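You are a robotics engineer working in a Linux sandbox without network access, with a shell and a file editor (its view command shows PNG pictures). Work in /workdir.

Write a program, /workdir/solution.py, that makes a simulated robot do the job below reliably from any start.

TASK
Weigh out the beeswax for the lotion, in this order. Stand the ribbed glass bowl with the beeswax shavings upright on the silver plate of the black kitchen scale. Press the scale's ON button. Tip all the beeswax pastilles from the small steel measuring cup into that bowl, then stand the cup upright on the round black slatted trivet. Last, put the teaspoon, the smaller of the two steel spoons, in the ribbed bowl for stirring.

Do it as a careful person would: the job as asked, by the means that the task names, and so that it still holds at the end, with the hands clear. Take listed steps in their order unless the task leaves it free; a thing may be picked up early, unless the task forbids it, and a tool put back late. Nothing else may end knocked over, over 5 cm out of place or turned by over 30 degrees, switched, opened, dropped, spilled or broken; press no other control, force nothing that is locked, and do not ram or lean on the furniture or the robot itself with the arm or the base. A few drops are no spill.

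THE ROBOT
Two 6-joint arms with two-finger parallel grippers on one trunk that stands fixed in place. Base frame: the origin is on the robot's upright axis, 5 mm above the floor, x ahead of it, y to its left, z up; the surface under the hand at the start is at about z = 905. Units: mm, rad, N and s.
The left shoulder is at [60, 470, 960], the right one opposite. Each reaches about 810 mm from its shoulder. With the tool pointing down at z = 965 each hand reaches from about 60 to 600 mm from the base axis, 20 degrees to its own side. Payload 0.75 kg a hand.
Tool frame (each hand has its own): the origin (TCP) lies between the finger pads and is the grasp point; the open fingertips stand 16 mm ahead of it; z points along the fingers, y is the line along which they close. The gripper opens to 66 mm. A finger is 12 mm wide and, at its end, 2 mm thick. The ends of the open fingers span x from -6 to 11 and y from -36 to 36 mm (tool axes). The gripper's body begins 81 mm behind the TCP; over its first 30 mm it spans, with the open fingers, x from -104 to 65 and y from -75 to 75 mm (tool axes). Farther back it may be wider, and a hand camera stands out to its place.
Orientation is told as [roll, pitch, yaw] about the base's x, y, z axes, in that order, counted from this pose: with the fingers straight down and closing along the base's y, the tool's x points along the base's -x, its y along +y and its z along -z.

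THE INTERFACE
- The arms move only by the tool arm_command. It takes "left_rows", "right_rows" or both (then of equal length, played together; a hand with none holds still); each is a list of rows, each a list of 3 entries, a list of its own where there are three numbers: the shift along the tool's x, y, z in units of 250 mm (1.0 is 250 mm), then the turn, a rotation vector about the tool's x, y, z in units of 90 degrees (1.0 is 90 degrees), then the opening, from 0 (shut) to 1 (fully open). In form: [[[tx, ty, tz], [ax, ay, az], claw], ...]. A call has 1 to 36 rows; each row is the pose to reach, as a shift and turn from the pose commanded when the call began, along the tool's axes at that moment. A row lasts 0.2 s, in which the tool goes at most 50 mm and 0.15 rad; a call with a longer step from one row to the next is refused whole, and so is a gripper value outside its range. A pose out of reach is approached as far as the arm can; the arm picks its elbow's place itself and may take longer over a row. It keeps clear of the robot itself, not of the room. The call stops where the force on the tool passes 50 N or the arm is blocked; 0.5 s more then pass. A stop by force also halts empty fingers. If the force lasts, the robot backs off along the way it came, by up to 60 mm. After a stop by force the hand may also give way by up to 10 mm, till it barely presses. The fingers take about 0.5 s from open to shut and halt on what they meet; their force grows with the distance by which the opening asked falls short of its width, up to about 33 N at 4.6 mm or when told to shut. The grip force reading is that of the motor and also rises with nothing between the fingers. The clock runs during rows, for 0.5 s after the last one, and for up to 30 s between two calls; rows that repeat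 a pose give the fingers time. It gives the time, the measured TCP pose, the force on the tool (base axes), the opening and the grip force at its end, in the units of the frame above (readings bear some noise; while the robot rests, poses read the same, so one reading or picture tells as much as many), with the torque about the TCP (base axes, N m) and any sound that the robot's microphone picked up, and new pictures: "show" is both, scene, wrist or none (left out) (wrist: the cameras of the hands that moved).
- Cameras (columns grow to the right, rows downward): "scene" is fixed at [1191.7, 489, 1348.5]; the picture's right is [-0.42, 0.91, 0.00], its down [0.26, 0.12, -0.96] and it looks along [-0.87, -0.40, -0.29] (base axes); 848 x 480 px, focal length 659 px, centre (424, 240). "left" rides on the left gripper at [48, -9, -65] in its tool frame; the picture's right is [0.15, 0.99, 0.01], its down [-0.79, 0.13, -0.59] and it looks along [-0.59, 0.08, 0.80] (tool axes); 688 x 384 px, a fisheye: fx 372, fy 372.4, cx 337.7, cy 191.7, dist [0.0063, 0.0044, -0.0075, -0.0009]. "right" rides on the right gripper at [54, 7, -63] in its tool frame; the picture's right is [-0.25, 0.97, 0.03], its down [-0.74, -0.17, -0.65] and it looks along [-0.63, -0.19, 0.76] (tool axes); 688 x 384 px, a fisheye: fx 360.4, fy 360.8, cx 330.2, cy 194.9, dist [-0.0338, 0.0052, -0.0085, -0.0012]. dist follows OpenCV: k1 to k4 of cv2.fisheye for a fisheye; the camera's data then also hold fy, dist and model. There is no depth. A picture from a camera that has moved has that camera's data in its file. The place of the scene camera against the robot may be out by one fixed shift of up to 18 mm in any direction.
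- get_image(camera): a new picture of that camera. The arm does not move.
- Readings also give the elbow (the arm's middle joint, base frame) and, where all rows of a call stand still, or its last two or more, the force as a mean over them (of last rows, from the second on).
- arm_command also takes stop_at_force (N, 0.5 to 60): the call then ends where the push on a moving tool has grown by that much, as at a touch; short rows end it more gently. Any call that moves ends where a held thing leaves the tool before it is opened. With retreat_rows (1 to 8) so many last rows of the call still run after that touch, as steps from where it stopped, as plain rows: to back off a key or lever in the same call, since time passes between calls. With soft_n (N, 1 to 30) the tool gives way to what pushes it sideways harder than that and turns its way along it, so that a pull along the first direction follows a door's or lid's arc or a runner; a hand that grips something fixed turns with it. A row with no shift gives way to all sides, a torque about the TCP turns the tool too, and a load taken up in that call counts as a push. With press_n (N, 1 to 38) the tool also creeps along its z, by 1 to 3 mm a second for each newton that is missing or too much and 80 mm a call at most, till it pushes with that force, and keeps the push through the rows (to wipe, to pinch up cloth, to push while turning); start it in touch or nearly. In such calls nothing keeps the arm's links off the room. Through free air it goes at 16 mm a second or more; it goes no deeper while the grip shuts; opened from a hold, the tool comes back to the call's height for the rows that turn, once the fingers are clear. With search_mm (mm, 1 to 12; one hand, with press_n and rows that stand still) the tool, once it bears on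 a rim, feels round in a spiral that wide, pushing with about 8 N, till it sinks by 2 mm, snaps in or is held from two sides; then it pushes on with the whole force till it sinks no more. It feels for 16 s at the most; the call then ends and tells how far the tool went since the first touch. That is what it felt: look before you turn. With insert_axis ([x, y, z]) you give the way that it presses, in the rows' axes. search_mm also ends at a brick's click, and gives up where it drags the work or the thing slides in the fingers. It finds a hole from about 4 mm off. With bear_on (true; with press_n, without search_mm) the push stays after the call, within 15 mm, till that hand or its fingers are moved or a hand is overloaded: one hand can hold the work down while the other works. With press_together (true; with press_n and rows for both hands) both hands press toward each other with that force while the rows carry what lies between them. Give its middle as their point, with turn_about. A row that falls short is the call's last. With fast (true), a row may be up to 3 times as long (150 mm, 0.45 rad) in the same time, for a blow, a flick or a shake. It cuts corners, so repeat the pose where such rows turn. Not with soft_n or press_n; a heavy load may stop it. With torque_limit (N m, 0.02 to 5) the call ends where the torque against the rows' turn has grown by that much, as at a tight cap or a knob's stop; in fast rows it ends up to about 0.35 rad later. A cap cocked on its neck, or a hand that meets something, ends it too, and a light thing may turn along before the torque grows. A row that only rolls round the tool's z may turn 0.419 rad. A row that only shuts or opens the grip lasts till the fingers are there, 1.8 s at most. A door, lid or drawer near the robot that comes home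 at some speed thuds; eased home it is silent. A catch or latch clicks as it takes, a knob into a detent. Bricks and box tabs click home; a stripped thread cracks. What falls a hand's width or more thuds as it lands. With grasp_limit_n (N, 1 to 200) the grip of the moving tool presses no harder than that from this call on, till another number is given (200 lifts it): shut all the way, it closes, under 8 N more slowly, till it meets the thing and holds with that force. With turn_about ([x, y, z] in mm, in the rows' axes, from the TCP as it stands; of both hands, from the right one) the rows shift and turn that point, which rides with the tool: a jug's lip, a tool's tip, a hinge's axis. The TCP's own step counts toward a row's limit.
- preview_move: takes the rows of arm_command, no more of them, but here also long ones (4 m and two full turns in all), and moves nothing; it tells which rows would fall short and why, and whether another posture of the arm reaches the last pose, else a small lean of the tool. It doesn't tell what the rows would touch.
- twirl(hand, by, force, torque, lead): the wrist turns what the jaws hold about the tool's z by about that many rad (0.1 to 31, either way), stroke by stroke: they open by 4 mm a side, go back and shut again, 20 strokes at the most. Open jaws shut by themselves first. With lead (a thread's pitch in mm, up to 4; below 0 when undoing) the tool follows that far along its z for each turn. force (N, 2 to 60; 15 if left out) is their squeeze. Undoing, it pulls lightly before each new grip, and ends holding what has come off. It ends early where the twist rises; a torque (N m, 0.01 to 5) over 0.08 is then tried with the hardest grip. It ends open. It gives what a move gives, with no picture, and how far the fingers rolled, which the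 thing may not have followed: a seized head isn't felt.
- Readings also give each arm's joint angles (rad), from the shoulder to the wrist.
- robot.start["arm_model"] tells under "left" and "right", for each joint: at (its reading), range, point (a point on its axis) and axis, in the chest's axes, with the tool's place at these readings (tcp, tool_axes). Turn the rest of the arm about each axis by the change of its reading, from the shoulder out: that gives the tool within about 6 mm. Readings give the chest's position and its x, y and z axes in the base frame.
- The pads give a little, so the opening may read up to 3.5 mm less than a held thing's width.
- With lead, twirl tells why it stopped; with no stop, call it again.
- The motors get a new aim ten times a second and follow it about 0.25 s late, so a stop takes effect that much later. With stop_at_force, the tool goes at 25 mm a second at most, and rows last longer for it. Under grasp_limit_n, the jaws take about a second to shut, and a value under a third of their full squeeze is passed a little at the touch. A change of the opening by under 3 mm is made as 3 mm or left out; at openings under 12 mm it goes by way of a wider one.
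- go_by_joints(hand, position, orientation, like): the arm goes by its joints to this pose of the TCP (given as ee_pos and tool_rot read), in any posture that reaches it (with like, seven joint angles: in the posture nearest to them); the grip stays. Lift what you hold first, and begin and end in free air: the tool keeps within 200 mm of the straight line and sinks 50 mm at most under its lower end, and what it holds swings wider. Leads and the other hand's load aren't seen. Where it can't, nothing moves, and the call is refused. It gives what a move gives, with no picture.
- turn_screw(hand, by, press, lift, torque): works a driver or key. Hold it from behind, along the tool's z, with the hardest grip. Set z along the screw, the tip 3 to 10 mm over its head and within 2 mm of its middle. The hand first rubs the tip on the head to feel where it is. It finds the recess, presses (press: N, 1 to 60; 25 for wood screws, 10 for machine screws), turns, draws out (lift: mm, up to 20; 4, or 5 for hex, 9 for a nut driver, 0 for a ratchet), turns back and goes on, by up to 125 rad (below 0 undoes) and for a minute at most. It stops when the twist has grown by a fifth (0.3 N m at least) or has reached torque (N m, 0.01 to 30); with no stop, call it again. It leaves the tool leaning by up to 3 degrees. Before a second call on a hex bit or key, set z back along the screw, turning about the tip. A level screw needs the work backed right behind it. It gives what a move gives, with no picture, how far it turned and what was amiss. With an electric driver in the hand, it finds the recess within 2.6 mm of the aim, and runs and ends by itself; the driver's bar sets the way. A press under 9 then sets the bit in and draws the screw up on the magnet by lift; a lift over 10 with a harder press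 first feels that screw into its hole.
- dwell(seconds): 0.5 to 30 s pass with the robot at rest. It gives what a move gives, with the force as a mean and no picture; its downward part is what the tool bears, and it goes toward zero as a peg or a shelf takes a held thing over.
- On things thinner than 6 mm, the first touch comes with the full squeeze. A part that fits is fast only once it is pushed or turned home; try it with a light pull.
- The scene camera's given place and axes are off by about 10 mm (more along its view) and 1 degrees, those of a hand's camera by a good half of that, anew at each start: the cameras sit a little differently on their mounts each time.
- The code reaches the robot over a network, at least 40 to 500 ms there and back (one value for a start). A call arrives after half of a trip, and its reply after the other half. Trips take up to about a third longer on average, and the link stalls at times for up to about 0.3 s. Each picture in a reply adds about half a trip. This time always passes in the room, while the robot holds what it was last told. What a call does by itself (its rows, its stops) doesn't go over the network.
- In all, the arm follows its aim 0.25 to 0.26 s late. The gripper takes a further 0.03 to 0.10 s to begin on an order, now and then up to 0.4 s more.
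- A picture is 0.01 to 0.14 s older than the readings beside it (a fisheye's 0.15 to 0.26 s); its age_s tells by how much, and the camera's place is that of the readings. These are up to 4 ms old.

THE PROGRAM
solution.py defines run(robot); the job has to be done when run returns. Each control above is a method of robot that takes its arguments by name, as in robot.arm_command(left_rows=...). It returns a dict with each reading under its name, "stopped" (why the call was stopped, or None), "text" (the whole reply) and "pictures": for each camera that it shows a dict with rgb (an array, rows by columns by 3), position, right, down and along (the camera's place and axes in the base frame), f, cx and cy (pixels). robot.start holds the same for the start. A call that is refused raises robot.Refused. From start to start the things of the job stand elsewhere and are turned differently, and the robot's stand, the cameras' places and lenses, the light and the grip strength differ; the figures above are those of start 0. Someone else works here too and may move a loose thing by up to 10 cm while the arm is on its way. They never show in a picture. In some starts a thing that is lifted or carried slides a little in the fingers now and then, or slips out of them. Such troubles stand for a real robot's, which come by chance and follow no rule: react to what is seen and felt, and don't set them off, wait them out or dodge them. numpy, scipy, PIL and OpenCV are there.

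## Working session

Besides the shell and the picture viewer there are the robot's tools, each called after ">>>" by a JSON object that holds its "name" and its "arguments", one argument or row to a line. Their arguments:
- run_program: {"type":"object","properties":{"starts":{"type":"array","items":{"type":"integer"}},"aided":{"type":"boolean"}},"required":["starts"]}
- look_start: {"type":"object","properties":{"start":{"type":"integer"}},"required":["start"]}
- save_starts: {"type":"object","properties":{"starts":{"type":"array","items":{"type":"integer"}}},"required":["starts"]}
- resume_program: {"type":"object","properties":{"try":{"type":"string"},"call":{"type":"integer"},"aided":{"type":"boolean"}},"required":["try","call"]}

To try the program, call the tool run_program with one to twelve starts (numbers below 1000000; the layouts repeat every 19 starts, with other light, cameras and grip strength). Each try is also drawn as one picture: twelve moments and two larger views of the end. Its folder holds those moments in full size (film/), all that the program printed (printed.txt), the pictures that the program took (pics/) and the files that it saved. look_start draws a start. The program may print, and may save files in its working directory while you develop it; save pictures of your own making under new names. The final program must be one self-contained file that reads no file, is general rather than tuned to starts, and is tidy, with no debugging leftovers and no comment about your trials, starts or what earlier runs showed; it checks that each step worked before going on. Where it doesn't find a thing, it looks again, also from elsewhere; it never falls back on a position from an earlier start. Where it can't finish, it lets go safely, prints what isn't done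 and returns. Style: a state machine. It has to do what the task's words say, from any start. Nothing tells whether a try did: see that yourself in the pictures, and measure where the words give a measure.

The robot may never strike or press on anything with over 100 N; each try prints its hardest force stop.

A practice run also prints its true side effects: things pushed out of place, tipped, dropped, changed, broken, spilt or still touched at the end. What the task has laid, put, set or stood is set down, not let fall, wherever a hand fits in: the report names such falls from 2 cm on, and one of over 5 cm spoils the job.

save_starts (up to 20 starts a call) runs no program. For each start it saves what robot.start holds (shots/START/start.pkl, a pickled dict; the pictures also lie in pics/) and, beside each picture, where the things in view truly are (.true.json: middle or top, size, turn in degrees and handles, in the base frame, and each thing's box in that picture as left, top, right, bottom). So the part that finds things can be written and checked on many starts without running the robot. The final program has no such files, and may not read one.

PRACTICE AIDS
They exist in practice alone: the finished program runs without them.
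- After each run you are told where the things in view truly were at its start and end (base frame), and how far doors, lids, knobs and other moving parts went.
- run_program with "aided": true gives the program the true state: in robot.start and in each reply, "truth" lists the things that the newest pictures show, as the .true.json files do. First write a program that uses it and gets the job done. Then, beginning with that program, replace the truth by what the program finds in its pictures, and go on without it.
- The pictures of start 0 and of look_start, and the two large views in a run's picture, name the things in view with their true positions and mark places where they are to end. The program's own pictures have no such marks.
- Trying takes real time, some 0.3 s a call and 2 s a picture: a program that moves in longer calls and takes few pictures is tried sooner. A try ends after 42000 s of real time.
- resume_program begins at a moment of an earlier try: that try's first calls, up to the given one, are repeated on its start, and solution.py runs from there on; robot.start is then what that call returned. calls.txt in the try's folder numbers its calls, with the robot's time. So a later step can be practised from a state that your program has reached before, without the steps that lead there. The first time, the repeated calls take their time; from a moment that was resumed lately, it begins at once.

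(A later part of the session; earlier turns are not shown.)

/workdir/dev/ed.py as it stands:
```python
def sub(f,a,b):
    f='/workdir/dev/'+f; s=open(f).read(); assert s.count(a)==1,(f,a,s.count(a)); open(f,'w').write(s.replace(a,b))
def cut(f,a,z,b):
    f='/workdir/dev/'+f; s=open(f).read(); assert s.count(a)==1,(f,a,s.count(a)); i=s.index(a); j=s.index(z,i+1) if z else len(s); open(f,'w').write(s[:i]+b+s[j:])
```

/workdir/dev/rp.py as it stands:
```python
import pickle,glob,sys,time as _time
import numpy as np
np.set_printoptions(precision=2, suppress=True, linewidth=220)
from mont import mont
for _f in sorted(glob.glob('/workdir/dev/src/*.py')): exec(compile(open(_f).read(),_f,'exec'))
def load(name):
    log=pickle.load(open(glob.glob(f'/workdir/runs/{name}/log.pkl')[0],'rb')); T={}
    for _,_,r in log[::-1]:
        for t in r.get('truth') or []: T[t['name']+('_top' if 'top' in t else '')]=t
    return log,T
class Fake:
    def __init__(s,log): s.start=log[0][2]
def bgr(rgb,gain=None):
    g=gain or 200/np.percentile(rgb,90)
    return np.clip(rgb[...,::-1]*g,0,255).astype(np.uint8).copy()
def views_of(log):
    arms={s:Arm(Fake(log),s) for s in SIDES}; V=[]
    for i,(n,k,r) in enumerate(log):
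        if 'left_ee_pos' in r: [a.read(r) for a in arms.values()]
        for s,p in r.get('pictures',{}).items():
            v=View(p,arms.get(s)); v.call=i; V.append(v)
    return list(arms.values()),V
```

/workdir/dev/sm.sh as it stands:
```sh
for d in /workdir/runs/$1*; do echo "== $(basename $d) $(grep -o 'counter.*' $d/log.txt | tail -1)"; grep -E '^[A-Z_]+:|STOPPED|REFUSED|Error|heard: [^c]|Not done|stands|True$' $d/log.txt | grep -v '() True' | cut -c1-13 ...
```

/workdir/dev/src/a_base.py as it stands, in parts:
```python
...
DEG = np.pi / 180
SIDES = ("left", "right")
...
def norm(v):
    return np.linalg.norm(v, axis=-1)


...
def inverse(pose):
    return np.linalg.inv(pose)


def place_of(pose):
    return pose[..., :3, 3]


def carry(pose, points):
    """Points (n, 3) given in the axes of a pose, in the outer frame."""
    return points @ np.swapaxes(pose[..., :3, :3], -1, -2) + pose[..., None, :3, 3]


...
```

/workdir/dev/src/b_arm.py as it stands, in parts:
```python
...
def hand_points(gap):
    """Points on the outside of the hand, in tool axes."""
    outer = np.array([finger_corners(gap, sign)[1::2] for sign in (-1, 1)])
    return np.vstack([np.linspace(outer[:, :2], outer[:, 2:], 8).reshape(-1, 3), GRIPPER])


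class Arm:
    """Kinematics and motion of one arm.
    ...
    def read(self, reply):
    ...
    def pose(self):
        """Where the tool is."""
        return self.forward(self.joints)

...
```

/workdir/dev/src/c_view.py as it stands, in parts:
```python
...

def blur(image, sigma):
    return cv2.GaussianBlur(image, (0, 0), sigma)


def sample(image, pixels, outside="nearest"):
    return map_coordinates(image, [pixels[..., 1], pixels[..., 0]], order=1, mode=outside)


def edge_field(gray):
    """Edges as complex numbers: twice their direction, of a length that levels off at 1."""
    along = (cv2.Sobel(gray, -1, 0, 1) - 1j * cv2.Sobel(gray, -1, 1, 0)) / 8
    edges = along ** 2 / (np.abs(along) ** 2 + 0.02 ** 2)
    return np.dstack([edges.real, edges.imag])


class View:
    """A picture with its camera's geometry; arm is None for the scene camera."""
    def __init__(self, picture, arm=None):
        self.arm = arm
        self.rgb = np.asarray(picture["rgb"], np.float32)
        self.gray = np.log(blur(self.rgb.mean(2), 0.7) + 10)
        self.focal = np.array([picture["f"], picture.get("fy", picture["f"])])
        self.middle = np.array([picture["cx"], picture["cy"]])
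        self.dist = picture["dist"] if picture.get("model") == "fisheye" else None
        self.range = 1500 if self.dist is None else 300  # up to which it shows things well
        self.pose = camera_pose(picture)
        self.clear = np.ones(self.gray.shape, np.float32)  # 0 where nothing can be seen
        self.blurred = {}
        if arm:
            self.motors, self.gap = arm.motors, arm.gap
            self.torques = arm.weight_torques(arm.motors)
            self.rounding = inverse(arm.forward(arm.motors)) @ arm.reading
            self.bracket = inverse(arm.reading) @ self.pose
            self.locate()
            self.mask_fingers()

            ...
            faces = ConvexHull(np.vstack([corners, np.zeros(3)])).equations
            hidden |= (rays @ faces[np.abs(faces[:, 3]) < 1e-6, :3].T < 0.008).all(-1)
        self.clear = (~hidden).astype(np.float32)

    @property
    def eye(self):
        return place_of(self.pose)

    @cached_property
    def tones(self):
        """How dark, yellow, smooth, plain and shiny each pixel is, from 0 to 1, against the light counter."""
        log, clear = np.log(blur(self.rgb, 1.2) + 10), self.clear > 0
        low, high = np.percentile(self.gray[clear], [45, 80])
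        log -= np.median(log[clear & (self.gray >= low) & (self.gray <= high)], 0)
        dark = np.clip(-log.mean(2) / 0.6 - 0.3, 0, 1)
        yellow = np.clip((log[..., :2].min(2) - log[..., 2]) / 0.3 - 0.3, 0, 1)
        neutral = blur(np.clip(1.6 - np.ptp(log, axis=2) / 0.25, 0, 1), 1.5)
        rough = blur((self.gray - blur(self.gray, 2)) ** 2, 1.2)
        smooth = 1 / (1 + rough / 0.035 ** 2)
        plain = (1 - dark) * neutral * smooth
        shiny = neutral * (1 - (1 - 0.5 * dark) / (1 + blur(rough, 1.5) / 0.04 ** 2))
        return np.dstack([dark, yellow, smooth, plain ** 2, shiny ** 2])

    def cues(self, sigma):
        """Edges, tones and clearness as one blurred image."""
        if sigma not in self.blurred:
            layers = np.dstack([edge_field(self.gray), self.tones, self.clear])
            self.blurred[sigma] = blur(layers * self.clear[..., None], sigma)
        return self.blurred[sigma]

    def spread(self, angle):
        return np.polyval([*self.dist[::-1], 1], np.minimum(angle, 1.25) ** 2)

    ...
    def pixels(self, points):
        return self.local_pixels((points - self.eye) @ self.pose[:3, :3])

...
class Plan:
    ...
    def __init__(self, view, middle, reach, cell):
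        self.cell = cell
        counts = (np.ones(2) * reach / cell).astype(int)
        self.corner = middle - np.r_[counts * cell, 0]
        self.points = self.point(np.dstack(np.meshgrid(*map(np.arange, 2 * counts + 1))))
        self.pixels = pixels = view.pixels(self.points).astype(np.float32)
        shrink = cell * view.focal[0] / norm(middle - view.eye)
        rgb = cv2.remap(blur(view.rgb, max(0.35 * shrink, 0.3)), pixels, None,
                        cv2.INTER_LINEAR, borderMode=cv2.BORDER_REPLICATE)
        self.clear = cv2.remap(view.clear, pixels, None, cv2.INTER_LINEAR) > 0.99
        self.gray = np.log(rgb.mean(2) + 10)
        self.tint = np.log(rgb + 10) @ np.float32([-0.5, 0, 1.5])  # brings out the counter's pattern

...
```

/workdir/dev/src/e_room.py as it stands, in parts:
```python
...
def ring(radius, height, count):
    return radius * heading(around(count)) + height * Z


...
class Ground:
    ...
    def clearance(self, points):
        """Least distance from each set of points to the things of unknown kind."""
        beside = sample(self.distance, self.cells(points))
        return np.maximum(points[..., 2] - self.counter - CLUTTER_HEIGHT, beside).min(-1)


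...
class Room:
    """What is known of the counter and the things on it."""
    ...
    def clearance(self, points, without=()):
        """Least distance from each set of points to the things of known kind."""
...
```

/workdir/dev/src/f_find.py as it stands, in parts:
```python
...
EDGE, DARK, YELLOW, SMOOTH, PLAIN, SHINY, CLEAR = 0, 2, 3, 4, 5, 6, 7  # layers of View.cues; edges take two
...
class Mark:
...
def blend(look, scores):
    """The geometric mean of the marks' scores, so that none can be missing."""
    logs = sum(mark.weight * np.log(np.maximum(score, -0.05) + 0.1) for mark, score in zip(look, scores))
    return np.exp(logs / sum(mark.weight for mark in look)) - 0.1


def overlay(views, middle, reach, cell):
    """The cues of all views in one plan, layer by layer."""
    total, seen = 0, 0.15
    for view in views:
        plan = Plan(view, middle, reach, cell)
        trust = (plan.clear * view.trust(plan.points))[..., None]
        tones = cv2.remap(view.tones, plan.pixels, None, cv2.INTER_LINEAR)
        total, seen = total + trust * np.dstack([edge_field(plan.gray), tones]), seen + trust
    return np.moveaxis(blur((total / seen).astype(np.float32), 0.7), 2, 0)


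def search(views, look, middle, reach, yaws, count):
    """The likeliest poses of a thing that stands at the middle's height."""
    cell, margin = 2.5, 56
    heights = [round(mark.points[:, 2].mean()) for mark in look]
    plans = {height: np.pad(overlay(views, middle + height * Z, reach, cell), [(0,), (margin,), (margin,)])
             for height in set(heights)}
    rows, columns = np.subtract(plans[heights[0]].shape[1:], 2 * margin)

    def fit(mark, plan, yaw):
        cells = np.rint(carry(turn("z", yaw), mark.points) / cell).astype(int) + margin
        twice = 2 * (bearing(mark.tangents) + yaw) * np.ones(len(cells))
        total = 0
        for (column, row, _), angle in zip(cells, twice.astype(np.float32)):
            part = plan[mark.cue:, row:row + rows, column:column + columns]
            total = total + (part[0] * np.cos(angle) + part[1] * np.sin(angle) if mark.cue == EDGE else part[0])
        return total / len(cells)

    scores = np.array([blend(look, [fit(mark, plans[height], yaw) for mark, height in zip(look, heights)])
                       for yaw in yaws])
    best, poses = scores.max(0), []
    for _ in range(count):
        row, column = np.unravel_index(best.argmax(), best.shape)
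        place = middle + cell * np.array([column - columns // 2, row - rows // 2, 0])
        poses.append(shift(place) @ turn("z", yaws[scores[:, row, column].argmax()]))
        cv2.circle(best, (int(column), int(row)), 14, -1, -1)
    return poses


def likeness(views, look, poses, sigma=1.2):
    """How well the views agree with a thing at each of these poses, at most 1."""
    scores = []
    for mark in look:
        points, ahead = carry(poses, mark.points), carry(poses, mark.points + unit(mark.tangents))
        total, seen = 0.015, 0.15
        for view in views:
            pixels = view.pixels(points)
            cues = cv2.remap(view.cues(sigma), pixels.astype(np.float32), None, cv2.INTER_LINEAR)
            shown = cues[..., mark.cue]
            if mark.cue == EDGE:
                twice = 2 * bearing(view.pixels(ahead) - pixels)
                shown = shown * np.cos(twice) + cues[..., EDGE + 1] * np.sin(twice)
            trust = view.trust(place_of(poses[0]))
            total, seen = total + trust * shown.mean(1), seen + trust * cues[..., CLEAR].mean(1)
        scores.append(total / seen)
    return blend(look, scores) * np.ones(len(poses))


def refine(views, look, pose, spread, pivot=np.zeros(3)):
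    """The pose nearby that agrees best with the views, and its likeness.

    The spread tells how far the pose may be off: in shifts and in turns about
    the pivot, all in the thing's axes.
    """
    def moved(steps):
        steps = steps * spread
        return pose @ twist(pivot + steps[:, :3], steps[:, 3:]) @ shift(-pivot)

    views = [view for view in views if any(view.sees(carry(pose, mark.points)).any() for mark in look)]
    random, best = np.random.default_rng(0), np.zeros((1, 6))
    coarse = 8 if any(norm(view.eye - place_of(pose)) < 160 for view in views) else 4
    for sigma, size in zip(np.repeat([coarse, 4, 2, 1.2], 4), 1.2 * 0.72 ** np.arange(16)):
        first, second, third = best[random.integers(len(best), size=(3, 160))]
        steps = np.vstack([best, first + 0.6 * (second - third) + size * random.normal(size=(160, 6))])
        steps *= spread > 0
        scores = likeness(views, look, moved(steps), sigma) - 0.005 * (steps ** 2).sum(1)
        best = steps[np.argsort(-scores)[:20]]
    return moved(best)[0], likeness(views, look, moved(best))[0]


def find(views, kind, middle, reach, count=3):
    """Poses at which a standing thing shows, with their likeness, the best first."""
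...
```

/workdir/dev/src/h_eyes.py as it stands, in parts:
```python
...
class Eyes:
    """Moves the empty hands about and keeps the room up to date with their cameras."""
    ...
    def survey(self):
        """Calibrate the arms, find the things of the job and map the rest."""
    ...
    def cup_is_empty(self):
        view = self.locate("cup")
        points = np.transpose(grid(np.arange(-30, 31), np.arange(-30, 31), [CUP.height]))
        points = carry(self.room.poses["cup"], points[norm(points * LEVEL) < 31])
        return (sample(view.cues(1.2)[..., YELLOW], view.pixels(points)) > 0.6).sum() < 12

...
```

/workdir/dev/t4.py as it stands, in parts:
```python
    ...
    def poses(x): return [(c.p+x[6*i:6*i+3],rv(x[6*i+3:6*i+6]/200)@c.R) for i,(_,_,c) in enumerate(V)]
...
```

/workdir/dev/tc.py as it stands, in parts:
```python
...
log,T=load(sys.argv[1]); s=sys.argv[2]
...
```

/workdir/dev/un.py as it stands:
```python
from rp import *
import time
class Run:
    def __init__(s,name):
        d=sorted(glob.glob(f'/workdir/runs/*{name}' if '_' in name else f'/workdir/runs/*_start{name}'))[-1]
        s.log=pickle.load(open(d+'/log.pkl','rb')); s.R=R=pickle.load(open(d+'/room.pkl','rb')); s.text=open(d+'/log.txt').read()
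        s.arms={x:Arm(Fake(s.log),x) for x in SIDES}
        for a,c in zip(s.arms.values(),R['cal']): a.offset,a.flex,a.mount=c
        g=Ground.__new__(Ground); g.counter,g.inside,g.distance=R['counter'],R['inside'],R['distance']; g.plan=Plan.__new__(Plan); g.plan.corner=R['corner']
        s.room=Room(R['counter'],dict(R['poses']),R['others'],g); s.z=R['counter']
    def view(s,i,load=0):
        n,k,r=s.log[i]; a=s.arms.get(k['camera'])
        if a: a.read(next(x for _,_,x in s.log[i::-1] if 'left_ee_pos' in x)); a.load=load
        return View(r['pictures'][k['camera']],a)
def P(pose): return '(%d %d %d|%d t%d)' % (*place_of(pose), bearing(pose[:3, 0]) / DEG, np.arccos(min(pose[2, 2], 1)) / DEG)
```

View /workdir/view/m.png

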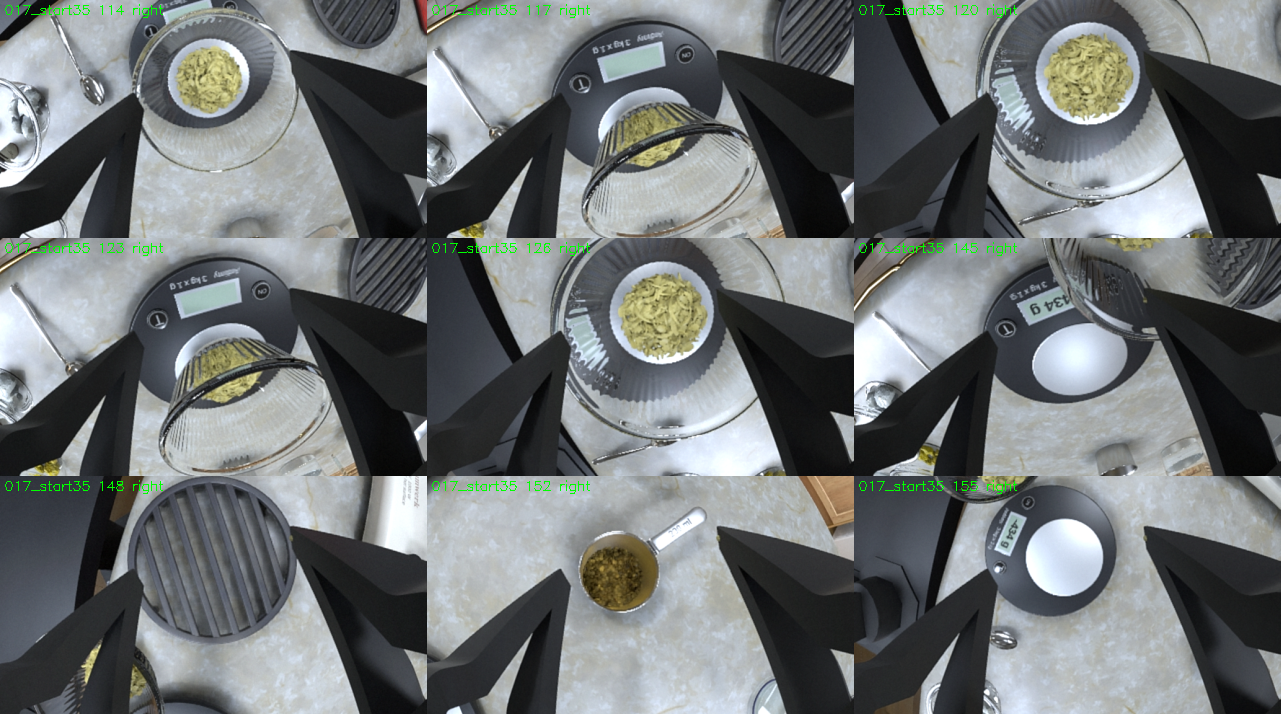

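```bash
cd /workdir; ls runs/017_start35 runs/017_start35/film; cd dev; cat tc.py; python tc.py 017_start35 right 126 148 | cut -c1-220; sed -n 138,148p ../runs/017_start35/calls.txt | cut -c1-200; python - <<'E'
from un import *
r=Run('35')
for i in (141,142,143,144): print(i, r.log[i][2]['text'][:300].replace('\n',' | '))
E
```

```text
runs/017_start35:
calls.txt
film
film.png
log.pkl
log.txt
pics
printed.txt
room.pkl
solution.py

runs/017_start35/film:
00_0s.png
01_27s.png
02_81s.png
03_137s.png
04_180s.png
05_255s.png
06_305s.png
07_403s.png
08_485s.png
09_565s.png
10_666s.png
11_712s.png
from rp import *
log,T=load(sys.argv[1]); s=sys.argv[2]
for i in range(int(sys.argv[3]),int(sys.argv[4])):
    n,k,r=log[i]
    if n=='get_image': print(i,k); continue
    if 'refused' in r: print(i,r); continue
    print(i,n[:4],len(k.get(s+'_rows',[])),r[s+'_ee_pos'],np.delete(r[s+'_joint angles'],2).round(2),r[s+'_contact_force'],r[s+'_finger_gap'],(r['stopped'] or '')[:70],r.get('heard',''))
126 {'camera': 'right'}
127 arm_ 3 [405.1, -245.7, 1069.8] [ 0.48 -0.03  1.61  0.2   1.26  2.25] [-4.1, -3.3, -0.9] 0.0  
128 arm_ 10 [340.6, -186.2, 1018.0] [ 1.    0.2   1.52 -0.43  1.56  1.99] [-6.3, -15.7, -6.4] 0.0  
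129 arm_ 1 [337.2, -183.6, 1018.2] [ 1.01  0.2   1.52 -0.42  1.56  1.99] [5.3, 4.0, -4.1] 0.0  
130 arm_ 8 [356.2, -202.5, 965.1] [ 0.95  0.22  1.67 -0.45  1.38  2.01] [2.7, 3.5, 8.0] 0.0  
131 arm_ 1 [357.4, -203.7, 964.0] [ 0.94  0.22  1.68 -0.45  1.36  2.01] [11.3, 13.2, 3.5] 0.0  
132 arm_ 1 [355.3, -203.2, 965.5] [ 0.94  0.22  1.67 -0.44  1.38  2.01] [-0.1, -2.7, -6.6] 0.0  
133 arm_ 1 [355.1, -201.6, 965.7] [ 0.95  0.22  1.67 -0.43  1.37  2.01] [5.8, 5.1, -1.3] 0.0  
134 arm_ 1 [355.1, -201.9, 965.1] [ 0.95  0.22  1.67 -0.44  1.37  2.01] [1.6, -1.4, 4.5] 0.0  
135 arm_ 5 [357.0, -201.6, 962.6] [ 0.95  0.22  1.68 -0.45  1.36  2.02] [4.4, 2.9, 11.1] 0.0  
136 arm_ 3 [358.4, -201.2, 961.8] [ 0.95  0.22  1.68 -0.46  1.35  2.02] [7.7, 7.5, 13.4] 0.0  
137 arm_ 3 [358.8, -201.1, 961.6] [ 0.95  0.22  1.68 -0.46  1.35  2.03] [5.9, 4.1, 13.6] 0.0  
138 arm_ 3 [360.0, -200.4, 960.5] [ 0.95  0.22  1.68 -0.47  1.34  2.03] [9.1, 6.7, 15.3] 0.0  
139 arm_ 3 [361.4, -200.0, 959.8] [ 0.95  0.22  1.69 -0.47  1.33  2.03] [9.9, 9.1, 18.4] 0.0  
140 arm_ 3 [358.8, -201.0, 956.0] [ 0.95  0.23  1.69 -0.46  1.33  2.03] [6.6, 5.4, 13.9] 0.0  click
141 arm_ 5 [353.1, -200.9, 963.3] [ 0.96  0.22  1.67 -0.44  1.38  2.01] [0.3, -1.4, -9.2] 0.0  
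142 arm_ 5 [340.6, -185.8, 1008.2] [ 1.    0.2   1.54 -0.43  1.53  1.99] [1.1, -1.5, -8.9] 0.0  
143 arm_ 23 [302.8, -239.2, 1045.4] [ 0.75 -0.2   1.85  0.02  1.31  1.  ] [2.5, -0.5, 7.8] 0.0  
144 arm_ 4 [303.1, -238.7, 1044.1] [ 0.75 -0.19  1.85  0.02  1.31  1.  ] [1.5, -0.5, 5.0] 66.1  
145 {'camera': 'right'}
146 arm_ 24 [385.3, -31.2, 1084.7] [0.76 0.42 1.03 0.52 1.35 1.86] [-12.2, -10.9, -6.5] 66.1  
147 arm_ 1 [385.3, -31.2, 1084.7] [0.76 0.42 1.03 0.52 1.35 1.86] [-11.7, -11.2, -6.0] 66.1  
138 267.3 s arm_command
139 268.6 s arm_command
140 269.9 s arm_command
141 271.7 s arm_command
142 273.4 s arm_command
143 279.2 s arm_command
144 281.1 s arm_command
145 281.3 s get_image
146 287.9 s arm_command
147 288.9 s arm_command
148 289.1 s get_image
141 time_s: 271.7 | left_ee_pos: [300.5, 470.7, 1188.8] | left_tool_rot: [0.002, 0.003, 0.002] | left_contact_force: [1.6, -1.9, -4.8] | left_torque: [0.04, 0.3, 0.04] | left_finger_gap: 66.1 | left_grip_force: 0.1 | left_joint angles: [-0.002, -0.298, 0.0, 1.442, -0.002, 2.004, -0.002] | left_elbow: [28.9, 470.2, 1264
142 time_s: 273.4 | left_ee_pos: [300.5, 470.7, 1188.8] | left_tool_rot: [0.002, 0.003, 0.002] | left_contact_force: [0.9, -0.3, -4.1] | left_torque: [0.06, 0.29, -0.01] | left_finger_gap: 66.1 | left_grip_force: 0.0 | left_joint angles: [-0.002, -0.298, 0.0, 1.442, -0.002, 2.004, -0.002] | left_elbow: [28.9, 470.2, 12
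143 time_s: 279.2 | left_ee_pos: [300.5, 470.7, 1188.8] | left_tool_rot: [0.002, 0.003, 0.002] | left_contact_force: [2.2, -0.7, -3.6] | left_torque: [0.11, 0.31, -0.02] | left_finger_gap: 66.1 | left_grip_force: 0.0 | left_joint angles: [-0.002, -0.298, 0.0, 1.442, -0.002, 2.004, -0.002] | left_elbow: [28.9, 470.2, 12
144 time_s: 281.1 | left_ee_pos: [300.5, 470.7, 1188.8] | left_tool_rot: [0.002, 0.003, 0.002] | left_contact_force: [2.1, -0.5, -4.8] | left_mean force: [2.26, -0.84, -4.15] | left_torque: [0.1, 0.3, 0.03] | left_finger_gap: 66.1 | left_grip_force: 0.0 | left_joint angles: [-0.002, -0.298, 0.0, 1.442, -0.002, 2.004, -
```

```bash
cd /workdir; cat runs/017_start35/printed.txt | head; for s in 36 29 37; do echo == $s; grep -E 'see bowl|offset|->|held (cup|teas)' runs/017_start$s/log.txt | sed -E 's/(see bowl [a-z0-9]+ [^)]*\)).*/\1/' | tail -24 | cut -c1-100 | grep -vE 'CHECK|REVIEW'; done
```

```text
The job is done.
cpu 116

== 36
133 SWITCH_ON -> SWITCH_ON t=239.8 cpu=65
136 SWITCH_ON -> TAKE_CUP t=None cpu=66
146   see bowl r1 0.64(407 -261 937|-1 t0)
164   held cup gap 2.6 (578 -469 938|-132 t3) turned [ 3. -0. -5.] 
164 TAKE_CUP -> POUR t=None cpu=73
170   held cup gap 2.2 (348 -269 1048|166 t5) turned [ 5.  5. -3.] 
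174 POUR -> STAND_CUP t=318.2 cpu=74
176   held cup gap 2.2 (344 -266 1053|167 t0) turned [5. 4. 0.] 
181   held cup gap 2.2 (354 -488 944|-178 t1) turned [7. 5. 9.] 
194   offset [-3. -3.  0.]
203   see bowl r1 0.63(406 -261 937|1 t0)
224   held teaspoon gap 5.5 (273 -635 937|-8 t0) turned [ 0. -1. -1.] 
224 TAKE_TEASPOON -> LAY_TEASPOON t=None cpu=81
228   held teaspoon gap 5.5 (399 -295 1065|101 t28) turned [0. 1. 0.] 
249   see bowl r1 0.58(406 -261 937|-2 t0)
252   see bowl r1 0.54(408 -262 937|2 t0)
252   offset [13. -5.  0.]
258   offset [-1. -1.  0.]
== 29
144 SWITCH_ON -> SWITCH_ON t=262.7 cpu=65
147 SWITCH_ON -> TAKE_CUP t=None cpu=66
157   see bowl l1 0.61(427 372 930|0 t0)
179   held cup gap 3.4 (655 520 929|-164 t1) turned [-2.  0.  3.] 
179 TAKE_CUP -> POUR t=None cpu=71
185   held cup gap 2.9 (369 351 1039|-104 t4) turned [-0.  4. -1.] 
189 POUR -> STAND_CUP t=343.9 cpu=72
191   held cup gap 2.6 (367 350 1040|-96 t3) turned [-0.  8.  2.] 
197   held cup gap 2.3 (359 621 939|-103 t4) turned [-0. 13. -1.] 
211   offset [1. 2. 0.]
220   see bowl l1 0.64(427 371 930|-2 t0)
240   held teaspoon gap 5.7 (307 197 929|-156 t2) turned [-0. -2.  1.] 
240 TAKE_TEASPOON -> LAY_TEASPOON t=None cpu=79
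243   held teaspoon gap 5.7 (436 371 1056|170 t25) turned [-0. -3.  1.] 
266   see bowl l1 0.66(425 372 930|-2 t0)
269   see bowl l1 0.60(428 372 930|-2 t0)
269   offset [ 4. -4.  0.]
275   offset [2. 2. 0.]
== 37
172   held cup gap 6.6 (585 121 916|98 t4) turned [ 4. -2. -9.] 
185   see bowl l1 0.55(476 -18 923|0 t0)
203   held cup gap 3.5 (568 126 924|113 t1) turned [-0.  2.  0.] 
203 TAKE_CUP -> POUR t=None cpu=79
208   held cup gap 3.1 (405 10 1040|130 t3) turned [ 0.  5. -2.] 
212 POUR -> STAND_CUP t=396.4 cpu=79
214   held cup gap 2.9 (405 17 1036|131 t0) turned [-1.  5. -2.] 
221   held cup gap 2.9 (421 239 934|137 t1) turned [-1.  5.  1.] 
237   offset [-2. -4.  0.]
261   held teaspoon gap 5.5 (332 -246 924|82 t0) turned [0. 0. 0.] KEPT
266   held teaspoon gap 5.3 (337 -184 914|84 t0) turned [0. 0. 0.] KEPT
282   see bowl r1 0.58(475 -15 922|0 t0)
299   held teaspoon gap 4.3 (335 -174 923|84 t2) turned [ 0.  2. -1.] 
299 TAKE_TEASPOON -> LAY_TEASPOON t=None cpu=89
302   held teaspoon gap 4.3 (487 -12 1053|-152 t25) turned [-0.  0. -3.] 
321   see bowl r1 0.52(476 -15 923|-1 t0)
324   see bowl r1 0.54(475 -16 923|-2 t0)
324   offset [6. 1. 1.]
331   offset [-3. -2. -0.]
```

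```bash
cd /workdir; for s in 017_start36 017_start29 017_start37 016_start19; do echo == $s; grep -E 'see bowl|see scale|offset|SWITCH|click' runs/$s/log.txt | sed -E 's/(see [a-z]+ [a-z0-9]+ [^)]*\)).*/\1/' | awk '$1>66' | cut -c1-70 | tr '\n' ';' | sed 's/  */ /g'; echo; done; cd dev; python tc.py 017_start36 right 114 136 | cut -c1-150
```

```text
== 017_start36
69 see bowl r1 0.48(423 -688 918|1 t0);72 see scale r1 0.79(395 -256 936|-13 t0);76 see bowl r1 0.67(422 -689 917|0 t0);112 see bowl r1 0.62(396 -257 937|2 t0);112 see scale r1 0.61(395 -256 936|-13 t0);112 offset [ 1. -1. 1.];112 CHECK_BOWL -> SWITCH_ON t=None cpu=64;115 see scale r1 0.57(394 -256 937|-13 t0);118 see scale r1 0.35(395 -255 936|-12 t0); call 130 heard: click;133 SWITCH_ON -> SWITCH_ON t=239.8 cpu=65;136 see scale r1 0.57(394 -256 937|-13 t0);136 SWITCH_ON -> TAKE_CUP t=None cpu=66;146 see bowl r1 0.64(407 -261 937|-1 t0);194 offset [-3. -3. 0.];203 see bowl r1 0.63(406 -261 937|1 t0);249 see bowl r1 0.58(406 -261 937|-2 t0);252 see bowl r1 0.54(408 -262 937|2 t0);252 see scale r1 0.47(395 -257 936|-13 t0);252 offset [13. -5. 0.];255 see scale r1 0.57(394 -256 936|-13 t0);258 offset [-1. -1. 0.];
== 017_start29
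69 see bowl l1 0.55(618 228 910|3 t0);72 see scale l16 0.76(424 376 929|-1 t0);75 see scale l1 0.74(424 376 929|-1 t0);78 see bowl l1 0.54(618 227 911|3 t0);78 see scale l1 0.74(424 376 930|-1 t0);81 see bowl l1 0.54(618 227 911|-1 t0);84 see scale l1 0.74(424 376 930|-1 t0);88 see bowl l1 0.55(618 227 911|-2 t0);126 see bowl l1 0.60(431 371 930|0 t0);126 see scale l1 0.54(423 376 930|-1 t0);126 offset [ 7. -5. 1.];126 CHECK_BOWL -> SWITCH_ON t=None cpu=63;129 see scale l1 0.58(423 376 930|0 t0);132 see scale l1 0.39(424 376 930|-1 t0); call 141 heard: click;144 SWITCH_ON -> SWITCH_ON t=262.7 cpu=65;147 see scale l1 0.59(423 376 930|-1 t0);147 SWITCH_ON -> TAKE_CUP t=None cpu=66;157 see bowl l1 0.61(427 372 930|0 t0);211 offset [1. 2. 0.];220 see bowl l1 0.64(427 371 930|-2 t0);266 see bowl l1 0.66(425 372 930|-2 t0);269 see bowl l1 0.60(428 372 930|-2 t0);269 see scale l1 0.50(423 377 930|0 t0);269 offset [ 4. -4. 0.];272 see scale l1 0.51(423 376 930|-1 t0);275 offset [2. 2. 0.];
== 017_start37
67 see bowl r1 0.47(535 -176 903|2 t0);67 see scale l1 0.74(469 -17 923|-3 t0);71 see bowl r1 0.48(535 -175 904|-2 t0);74 see scale r1 0.74(469 -17 923|-3 t0);78 see bowl r1 0.61(534 -175 904|0 t0);116 see bowl r1 0.57(472 -14 923|0 t0);116 see scale r1 0.58(469 -18 922|-3 t0);116 offset [4. 4. 1.];116 CHECK_BOWL -> SWITCH_ON t=None cpu=65;119 see scale r1 0.52(469 -17 923|-2 t0);123 see scale l1 0.39(469 -17 923|-2 t0); call 133 heard: click;136 SWITCH_ON -> SWITCH_ON t=259.0 cpu=67;139 see scale l1 0.58(469 -17 923|-3 t0);139 SWITCH_ON -> TAKE_CUP t=None cpu=68;185 see bowl l1 0.55(476 -18 923|0 t0);237 offset [-2. -4. 0.];282 see bowl r1 0.58(475 -15 922|0 t0);321 see bowl r1 0.52(476 -15 923|-1 t0);324 see bowl r1 0.54(475 -16 923|-2 t0);324 see scale r1 0.47(469 -17 922|-4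 t0);324 offset [6. 1. 1.];327 see scale r1 0.53(469 -18 923|-3 t0);331 offset [-3. -2. -0.];
== 016_start19
69 see scale l1 0.75(445 23 925|-13 t0);72 see bowl r1 0.53(517 -120 908|1 t0);72 see scale l1 0.76(455 34 927|-11 t0);76 see bowl r1 0.52(517 -120 909|2 t0);79 see scale r1 0.75(457 34 927|-11 t0);84 see bowl r1 0.65(515 -121 910|1 t0);120 see bowl l1 0.60(456 41 927|1 t0);120 see scale l1 0.52(455 34 926|-11 t0);120 offset [1. 7. 1.];120 CHECK_BOWL -> SWITCH_ON t=None cpu=65;123 see scale l1 0.57(454 35 928|-10 t0);126 see scale l1 0.46(454 36 928|-10 t0); call 135 heard: click;138 SWITCH_ON -> SWITCH_ON t=258.4 cpu=68;141 see scale l1 0.59(454 35 928|-10 t0);141 SWITCH_ON -> TAKE_CUP t=None cpu=69;187 see bowl l1 0.63(455 42 927|-2 t0);202 see bowl l1 0.63(455 42 927|-1 t0);247 offset [-0. -2. -0.];257 see bowl r1 0.57(458 44 928|2 t0);281 see bowl r1 0.57(458 43 927|-1 t0);323 see bowl l1 0.63(455 42 926|0 t0);326 see bowl l1 0.58(457 42 927|-1 t0);326 see scale l1 0.43(455 36 927|-10 t0);326 offset [2. 6. 0.];329 see scale l1 0.53(454 34 927|-11 t0);332 offset [ 1. -1. 1.];
114 arm_ 1 [273.7, -226.9, 1043.8] [ 0.76 -0.22  1.88  0.15  1.32  0.94] [-0.6, 0.5, 6.1] 66.0  
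115 {'camera': 'right'}
116 arm_ 30 [367.5, -221.0, 1070.7] [ 0.55 -0.08  1.69  0.28  1.24  2.17] [-11.0, -6.5, -6.4] 66.0  
117 arm_ 1 [368.0, -220.6, 1069.5] [ 0.55 -0.08  1.69  0.28  1.24  2.17] [-13.0, -7.4, -9.3] 66.0  
118 {'camera': 'right'}
119 arm_ 3 [368.2, -220.8, 1069.6] [ 0.55 -0.08  1.69  0.28  1.24  2.17] [-7.1, -4.8, -2.0] 0.0  
120 arm_ 12 [301.4, -172.5, 1013.4] [ 1.07  0.15  1.58 -0.35  1.54  1.88] [-6.1, -14.4, -4.4] 0.0  
121 arm_ 1 [302.3, -169.7, 1015.4] [ 1.07  0.16  1.56 -0.35  1.55  1.88] [-8.3, -16.3, -6.4] 0.0  
122 arm_ 8 [320.0, -187.6, 959.3] [ 1.01  0.19  1.72 -0.36  1.36  1.9 ] [0.9, 1.4, 6.6] 0.0  
123 arm_ 1 [322.7, -188.1, 959.2] [ 1.    0.19  1.72 -0.36  1.35  1.9 ] [-2.1, -0.2, -6.8] 0.0  
124 arm_ 1 [322.7, -187.7, 959.7] [ 1.    0.19  1.71 -0.36  1.36  1.9 ] [0.1, -1.8, -10.3] 0.0  
125 arm_ 1 [322.5, -186.7, 961.4] [ 1.    0.19  1.71 -0.36  1.36  1.9 ] [-1.3, -1.4, -9.4] 0.0  
126 arm_ 5 [320.6, -186.8, 953.6] [ 1.01  0.19  1.73 -0.37  1.34  1.91] [1.9, 2.7, 6.9] 0.0  
127 arm_ 3 [320.5, -187.1, 952.0] [ 1.01  0.2   1.73 -0.37  1.34  1.91] [0.9, 2.0, 6.5] 0.0  
128 arm_ 3 [320.2, -187.1, 951.2] [ 1.01  0.2   1.74 -0.37  1.33  1.91] [2.1, 3.0, 9.9] 0.0  
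129 arm_ 3 [320.3, -187.1, 950.7] [ 1.01  0.2   1.74 -0.38  1.33  1.92] [1.0, 5.5, 14.5] 0.0  
130 arm_ 3 [320.4, -187.1, 950.2] [ 1.01  0.2   1.74 -0.38  1.33  1.92] [0.3, 4.7, 14.4] 0.0  click
131 arm_ 3 [320.5, -187.3, 949.4] [ 1.01  0.2   1.74 -0.38  1.32  1.92] [3.3, 9.6, 20.0] 0.0  
132 arm_ 5 [319.9, -187.2, 958.8] [ 1.01  0.19  1.72 -0.37  1.36  1.9 ] [0.1, -0.9, -9.9] 0.0  
133 arm_ 5 [307.0, -172.3, 1003.8] [ 1.06  0.17  1.58 -0.35  1.52  1.88] [0.8, 0.2, -9.3] 0.0  
134 arm_ 23 [273.7, -225.9, 1042.3] [ 0.76 -0.22  1.88  0.15  1.32  0.95] [-5.2, -3.4, -0.4] 0.0  
135 arm_ 4 [274.5, -225.6, 1041.9] [ 0.76 -0.22  1.88  0.15  1.32  0.94] [1.6, 1.6, 6.0] 66.0  
```

```bash
cd /workdir/dev; cat > r1.py <<'E'
from un import *
for name,views,a,b in (('017_start36',(112,115,118,136,146),119,134),('017_start37',(116,119,123,139),124,137),('017_start35',(114,117,120,126),127,143),('017_start29',(126,129,132,147),133,145)):
    r=Run(name); print(name)
    for i in views:
        v=r.view(i); f=find([v],'bowl',place_of(r.room.poses['scale']),100)
        print('  ',i,[(round(s,2),P(p)) for p,s in f[:1]])
    bowl=find([r.view(views[0])],'bowl',place_of(r.room.poses['scale']),100)[0][0]
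    room=Room(r.z,{'bowl':bowl})
    for i in range(a,b):
        n,k,x=r.log[i]
        if n=='get_image': continue
        arm=r.arms['left' if 'left_rows' in k else 'right']; arm.read(x)
        pts=hand_points(arm.gap); d=room.clearance(carry(arm.pose,pts)[:,None])
        if i%3==0: print('  ',i,place_of(arm.pose).round(),'tilt %.0f'%(np.arccos(-arm.pose[2,2])/DEG),'x',arm.pose[:3,0].round(1),'clear %.0f'%d.min(),pts[d.argmin()].round(), 'rim in tool', (lambda q:q[norm(q-[0,0,-70]).argmin()].round())(carry(inverse(arm.pose)@bowl,ring(71,89,72))))
E
python r1.py
```

```text
017_start36
   112 [(np.float64(0.62), '(396 -257 936|2 t0)')]
   115 [(np.float64(0.56), '(388 -257 936|-1 t0)')]
   118 [(np.float64(0.63), '(395 -257 937|2 t0)')]
   136 [(np.float64(0.55), '(409 -262 936|0 t0)')]
   146 [(np.float64(0.64), '(407 -261 937|-1 t0)')]
   120 [ 313. -178. 1019.] tilt 25 x [-0.6  0.6 -0.4] clear 38 [-8.  9. -1.] rim in tool [-43.  -0.  13.]
   123 [ 334. -194.  965.] tilt 25 x [-0.6  0.6 -0.4] clear 22 [-23. -28. -45.] rim in tool [-42.   2. -47.]
   126 [ 332. -193.  960.] tilt 25 x [-0.6  0.6 -0.4] clear 27 [-23. -28. -45.] rim in tool [-47.  -4. -51.]
   129 [ 332. -193.  957.] tilt 25 x [-0.6  0.6 -0.4] clear 27 [-30.   0. -81.] rim in tool [-48.  -3. -54.]
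   132 [ 332. -193.  965.] tilt 26 x [-0.7  0.6 -0.4] clear 25 [-23. -28. -45.] rim in tool [-45.  -3. -46.]
017_start37
   116 [(np.float64(0.57), '(472 -14 923|0 t0)')]
   119 [(np.float64(0.54), '(467 -14 923|-1 t0)')]
   123 [(np.float64(0.57), '(473 -10 923|5 t0)')]
   139 [(np.float64(0.55), '(474 -14 923|-1 t0)')]
   126 [ 373.   50. 1005.] tilt 24 x [-0.8  0.5 -0.4] clear 41 [-11. -13. -10.] rim in tool [-46.  -6.  13.]
   129 [397.  35. 948.] tilt 25 x [-0.8  0.5 -0.4] clear 23 [-23. -28. -45.] rim in tool [-44.  -5. -51.]
   132 [397.  35. 944.] tilt 25 x [-0.8  0.5 -0.4] clear 25 [-23. -28. -45.] rim in tool [-46.   1. -54.]
   135 [397.  35. 951.] tilt 24 x [-0.8  0.5 -0.4] clear 22 [-23. -28. -45.] rim in tool [-43.  -5. -48.]
017_start35
   114 [(np.float64(0.62), '(419 -265 934|1 t0)')]
   117 [(np.float64(0.53), '(412 -267 934|0 t0)')]
   120 [(np.float64(0.63), '(418 -266 935|1 t0)')]
   126 [(np.float64(0.61), '(418 -266 935|-2 t0)')]
   129 [ 335. -187. 1018.] tilt 25 x [-0.6  0.7 -0.4] clear 36 [-8.  9. -1.] rim in tool [-42.   6.  14.]
   132 [ 354. -207.  965.] tilt 25 x [-0.6  0.7 -0.4] clear 17 [-23.  28. -45.] rim in tool [-39.   5. -46.]
   135 [ 355. -205.  963.] tilt 26 x [-0.6  0.7 -0.4] clear 19 [-23.  28. -45.] rim in tool [-41.   3. -47.]
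   138 [ 358. -204.  961.] tilt 26 x [-0.6  0.7 -0.4] clear 19 [-23.  28. -45.] rim in tool [-41.   1. -49.]
   141 [ 351. -204.  964.] tilt 25 x [-0.6  0.7 -0.4] clear 21 [-23.  28. -45.] rim in tool [-43.   5. -45.]
017_start29
   126 [(np.float64(0.6), '(431 371 930|0 t0)')]
   129 [(np.float64(0.61), '(429 371 930|1 t0)')]
   132 [(np.float64(0.6), '(428 371 930|2 t0)')]
   147 [(np.float64(0.6), '(428 371 930|0 t0)')]
   135 [ 331.  436. 1015.] tilt 20 x [-0.8  0.5 -0.3] clear 40 [-11. -13. -10.] rim in tool [-46.   0.  12.]
   138 [352. 425. 961.] tilt 20 x [-0.8  0.5 -0.3] clear 23 [-23. -28. -45.] rim in tool [-43.  -1. -47.]
   141 [351. 425. 949.] tilt 20 x [-0.8  0.5 -0.3] clear 23 [-30.   0. -81.] rim in tool [-48.  -1. -58.]
   144 [ 337.  433. 1005.] tilt 20 x [-0.8  0.5 -0.3] clear 34 [-14. -17. -19.] rim in tool [-44.  -0.   0.]
```

```bash
cd /workdir/dev; sed -n 126,132p ../runs/017_start35/calls.txt | tr '\n' ';'; python - <<'E'
from un import *
r=Run('017_start35')
a=cv2.imread('/workdir/runs/017_start35/film/05_255s.png'); print(a.shape)
b=bgr(np.asarray(r.log[394][2]['pictures']['right']['rgb'],np.float32))
a=cv2.resize(a,None,fx=480/a.shape[0],fy=480/a.shape[0]); b=cv2.resize(b,None,fx=1.25,fy=1.25)[:,150:650]
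cv2.imwrite('/workdir/view/m.png',np.hstack([a,b.astype(np.uint8)]))
E
```

```text
126 249.5 s get_image;127 251.9 s arm_command;128 254.6 s arm_command;129 255.6 s arm_command;130 257.9 s arm_command;131 258.8 s arm_command;132 259.7 s arm_command;(400, 640, 3)
```

View /workdir/view/m.png

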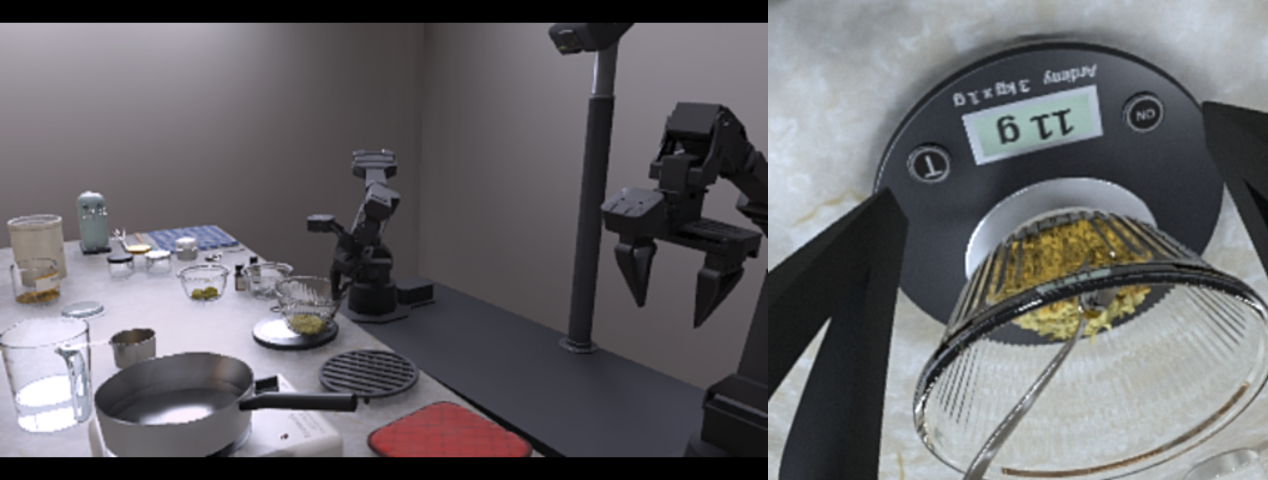

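```bash
cd /workdir/dev; python - <<'E'
import cv2
a=cv2.imread('/workdir/runs/017_start35/film/05_255s.png')[160:310,190:360]
cv2.imwrite('/workdir/view/m.png',cv2.resize(a,None,fx=4,fy=4,interpolation=cv2.INTER_CUBIC))
E
```

```text
(no output)
```

View /workdir/view/m.png

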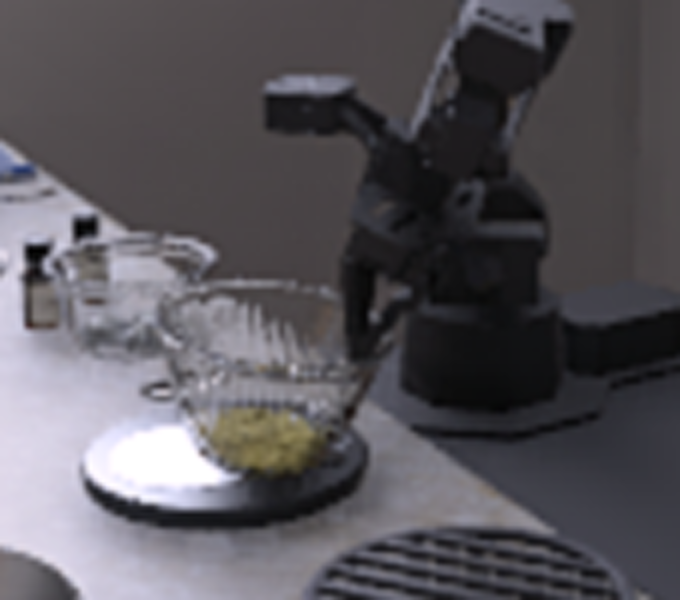

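```bash
cd /workdir/dev; cp -r src src_bak1; python - <<'E'
from ed import *
# memory
sub('src/c_view.py','''        self.rgb = np.asarray(picture["rgb"], np.float32)
        self.gray = np.log(blur(self.rgb.mean(2), 0.7) + 10)''','''        self.rgb = np.asarray(picture["rgb"])
        self.gray = np.log(blur(self.rgb.mean(2, np.float32), 0.7) + 10)''')
sub('src/c_view.py','''        self.blurred = {}
''','')
sub('src/c_view.py','''    @cached_property
    def tones(self):''','''    def tones(self):''')
sub('src/c_view.py','np.log(blur(self.rgb, 1.2) + 10)','np.log(blur(np.float32(self.rgb), 1.2) + 10)')
cut('src/c_view.py','    def cues(self, sigma):','    def spread(','''    @cached_property
    def pyramid(self):
        """Edges, tones and clearness in thousandths, for each degree of blur."""
        layers = np.dstack([edge_field(self.gray), self.tones(), self.clear]) * self.clear[..., None]
        return {sigma: np.int16(1000 * blur(layers, sigma)[::int(sigma), ::int(sigma)]) for sigma in BLURS}

    def cues(self, pixels, sigma=SHARP):
        """Edges, tones and clearness at rows of pixels."""
        return cv2.remap(self.pyramid[sigma], np.float32(pixels / int(sigma)), None, cv2.INTER_LINEAR) / np.float32(1000)

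''')
sub('src/c_view.py','''def blur(image, sigma):''','''SHARP = 1.2
BLURS = (8, 4, 2, SHARP)  # px


def blur(image, sigma):''')
sub('src/c_view.py','blur(view.rgb, max','blur(np.float32(view.rgb), max')
sub('src/f_find.py','tones = cv2.remap(view.tones, plan.pixels, None, cv2.INTER_LINEAR)','tones = view.cues(plan.pixels)[..., DARK:CLEAR]')
sub('src/f_find.py','cv2.remap(view.cues(sigma), pixels.astype(np.float32), None, cv2.INTER_LINEAR)','view.cues(pixels, sigma)')
sub('src/f_find.py','def likeness(views, look, poses, sigma=1.2):','def likeness(views, look, poses, sigma=SHARP):')
sub('src/f_find.py','np.repeat([coarse, 4, 2, 1.2], 4)','np.minimum(BLURS, coarse).repeat(4)')
cut('src/f_find.py','    scores = np.array([blend(look, [fit(','    for _ in range(count):','''    best, best_yaw, poses = -1, 0, []
    for yaw in yaws:
        scores = blend(look, [fit(mark, plans[height], yaw) for mark, height in zip(look, heights)])
        best, best_yaw = np.maximum(scores, best), np.where(scores > best, yaw, best_yaw)
''')
sub('src/f_find.py','yaws[scores[:, row, column].argmax()]','best_yaw[row, column]')
sub('src/h_eyes.py','(sample(view.cues(1.2)[..., YELLOW], view.pixels(points)) > 0.6)','(view.cues(view.pixels(points[None]))[..., YELLOW] > 0.6)')
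E
cat > r2.py <<'E'
from un import *
import resource,re
def mem(): return resource.getrusage(0).ru_maxrss//1024
print('base',mem())
r=Run(sys.argv[1]); print('log',mem())
class Rob:
    Refused=KeyError
    def __init__(s): s.start=r.log[0][2]; s.it=iter([i for i,(n,k,x) in enumerate(r.log) if n=='get_image'])
rob=Rob(); arms=[Arm(Fake(r.log),x) for x in SIDES]; room=Room(); e=Eyes(rob,arms,room)
def snap(arm,opening=None):
    i=next(rob.it); n,k,x=r.log[i]; a=arms[SIDES.index(k['camera'])]; a.read(r.log[i-1][2]); return View(x['pictures'][a.side],a)
e.snap=snap; e.move=lambda *a:None
t=time.process_time(); e.survey(); print('survey',mem(),round(time.process_time()-t))
for n in room.poses: print(n,P(room.poses[n]),P(r.room.poses[n]))
print([P(p) for _,p in room.others],[P(p) for _,p in r.room.others])
E
python r2.py 017_start35 & python r2.py 017_start29 > /tmp/o; wait; cat /tmp/o
```

```text
base 92
log 181
survey 512 61
teaspoon (317 -406 915|2 t0) (317 -406 915|2 t0)
bowl (560 -411 916|1 t0) (560 -411 916|1 t0)
cup (702 -320 915|-6 t0) (702 -320 915|-6 t0)
scale (416 -264 934|-8 t0) (416 -264 934|-8 t0)
trivet (379 -12 933|-63 t0) (379 -12 933|116 t0)
['(338 -521 915|0 t0)', '(471 -598 915|-1 t0)', '(588 130 915|1 t0)'] ['(338 -521 915|0 t0)', '(471 -598 915|-2 t0)']
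base 91
log 151
survey 474 60
teaspoon (319 196 911|-156 t0) (319 196 911|-156 t0)
bowl (618 227 911|3 t0) (618 227 911|3 t0)
cup (663 520 911|-167 t0) (663 520 911|-167 t0)
scale (424 376 930|-1 t0) (424 376 930|-1 t0)
trivet (362 618 929|-114 t0) (362 618 929|65 t0)
['(525 42 910|-1 t0)', '(386 97 910|-1 t0)', '(669 714 911|-1 t0)'] ['(525 42 911|-1 t0)', '(386 97 910|-1 t0)', '(669 714 911|1 t0)']
```

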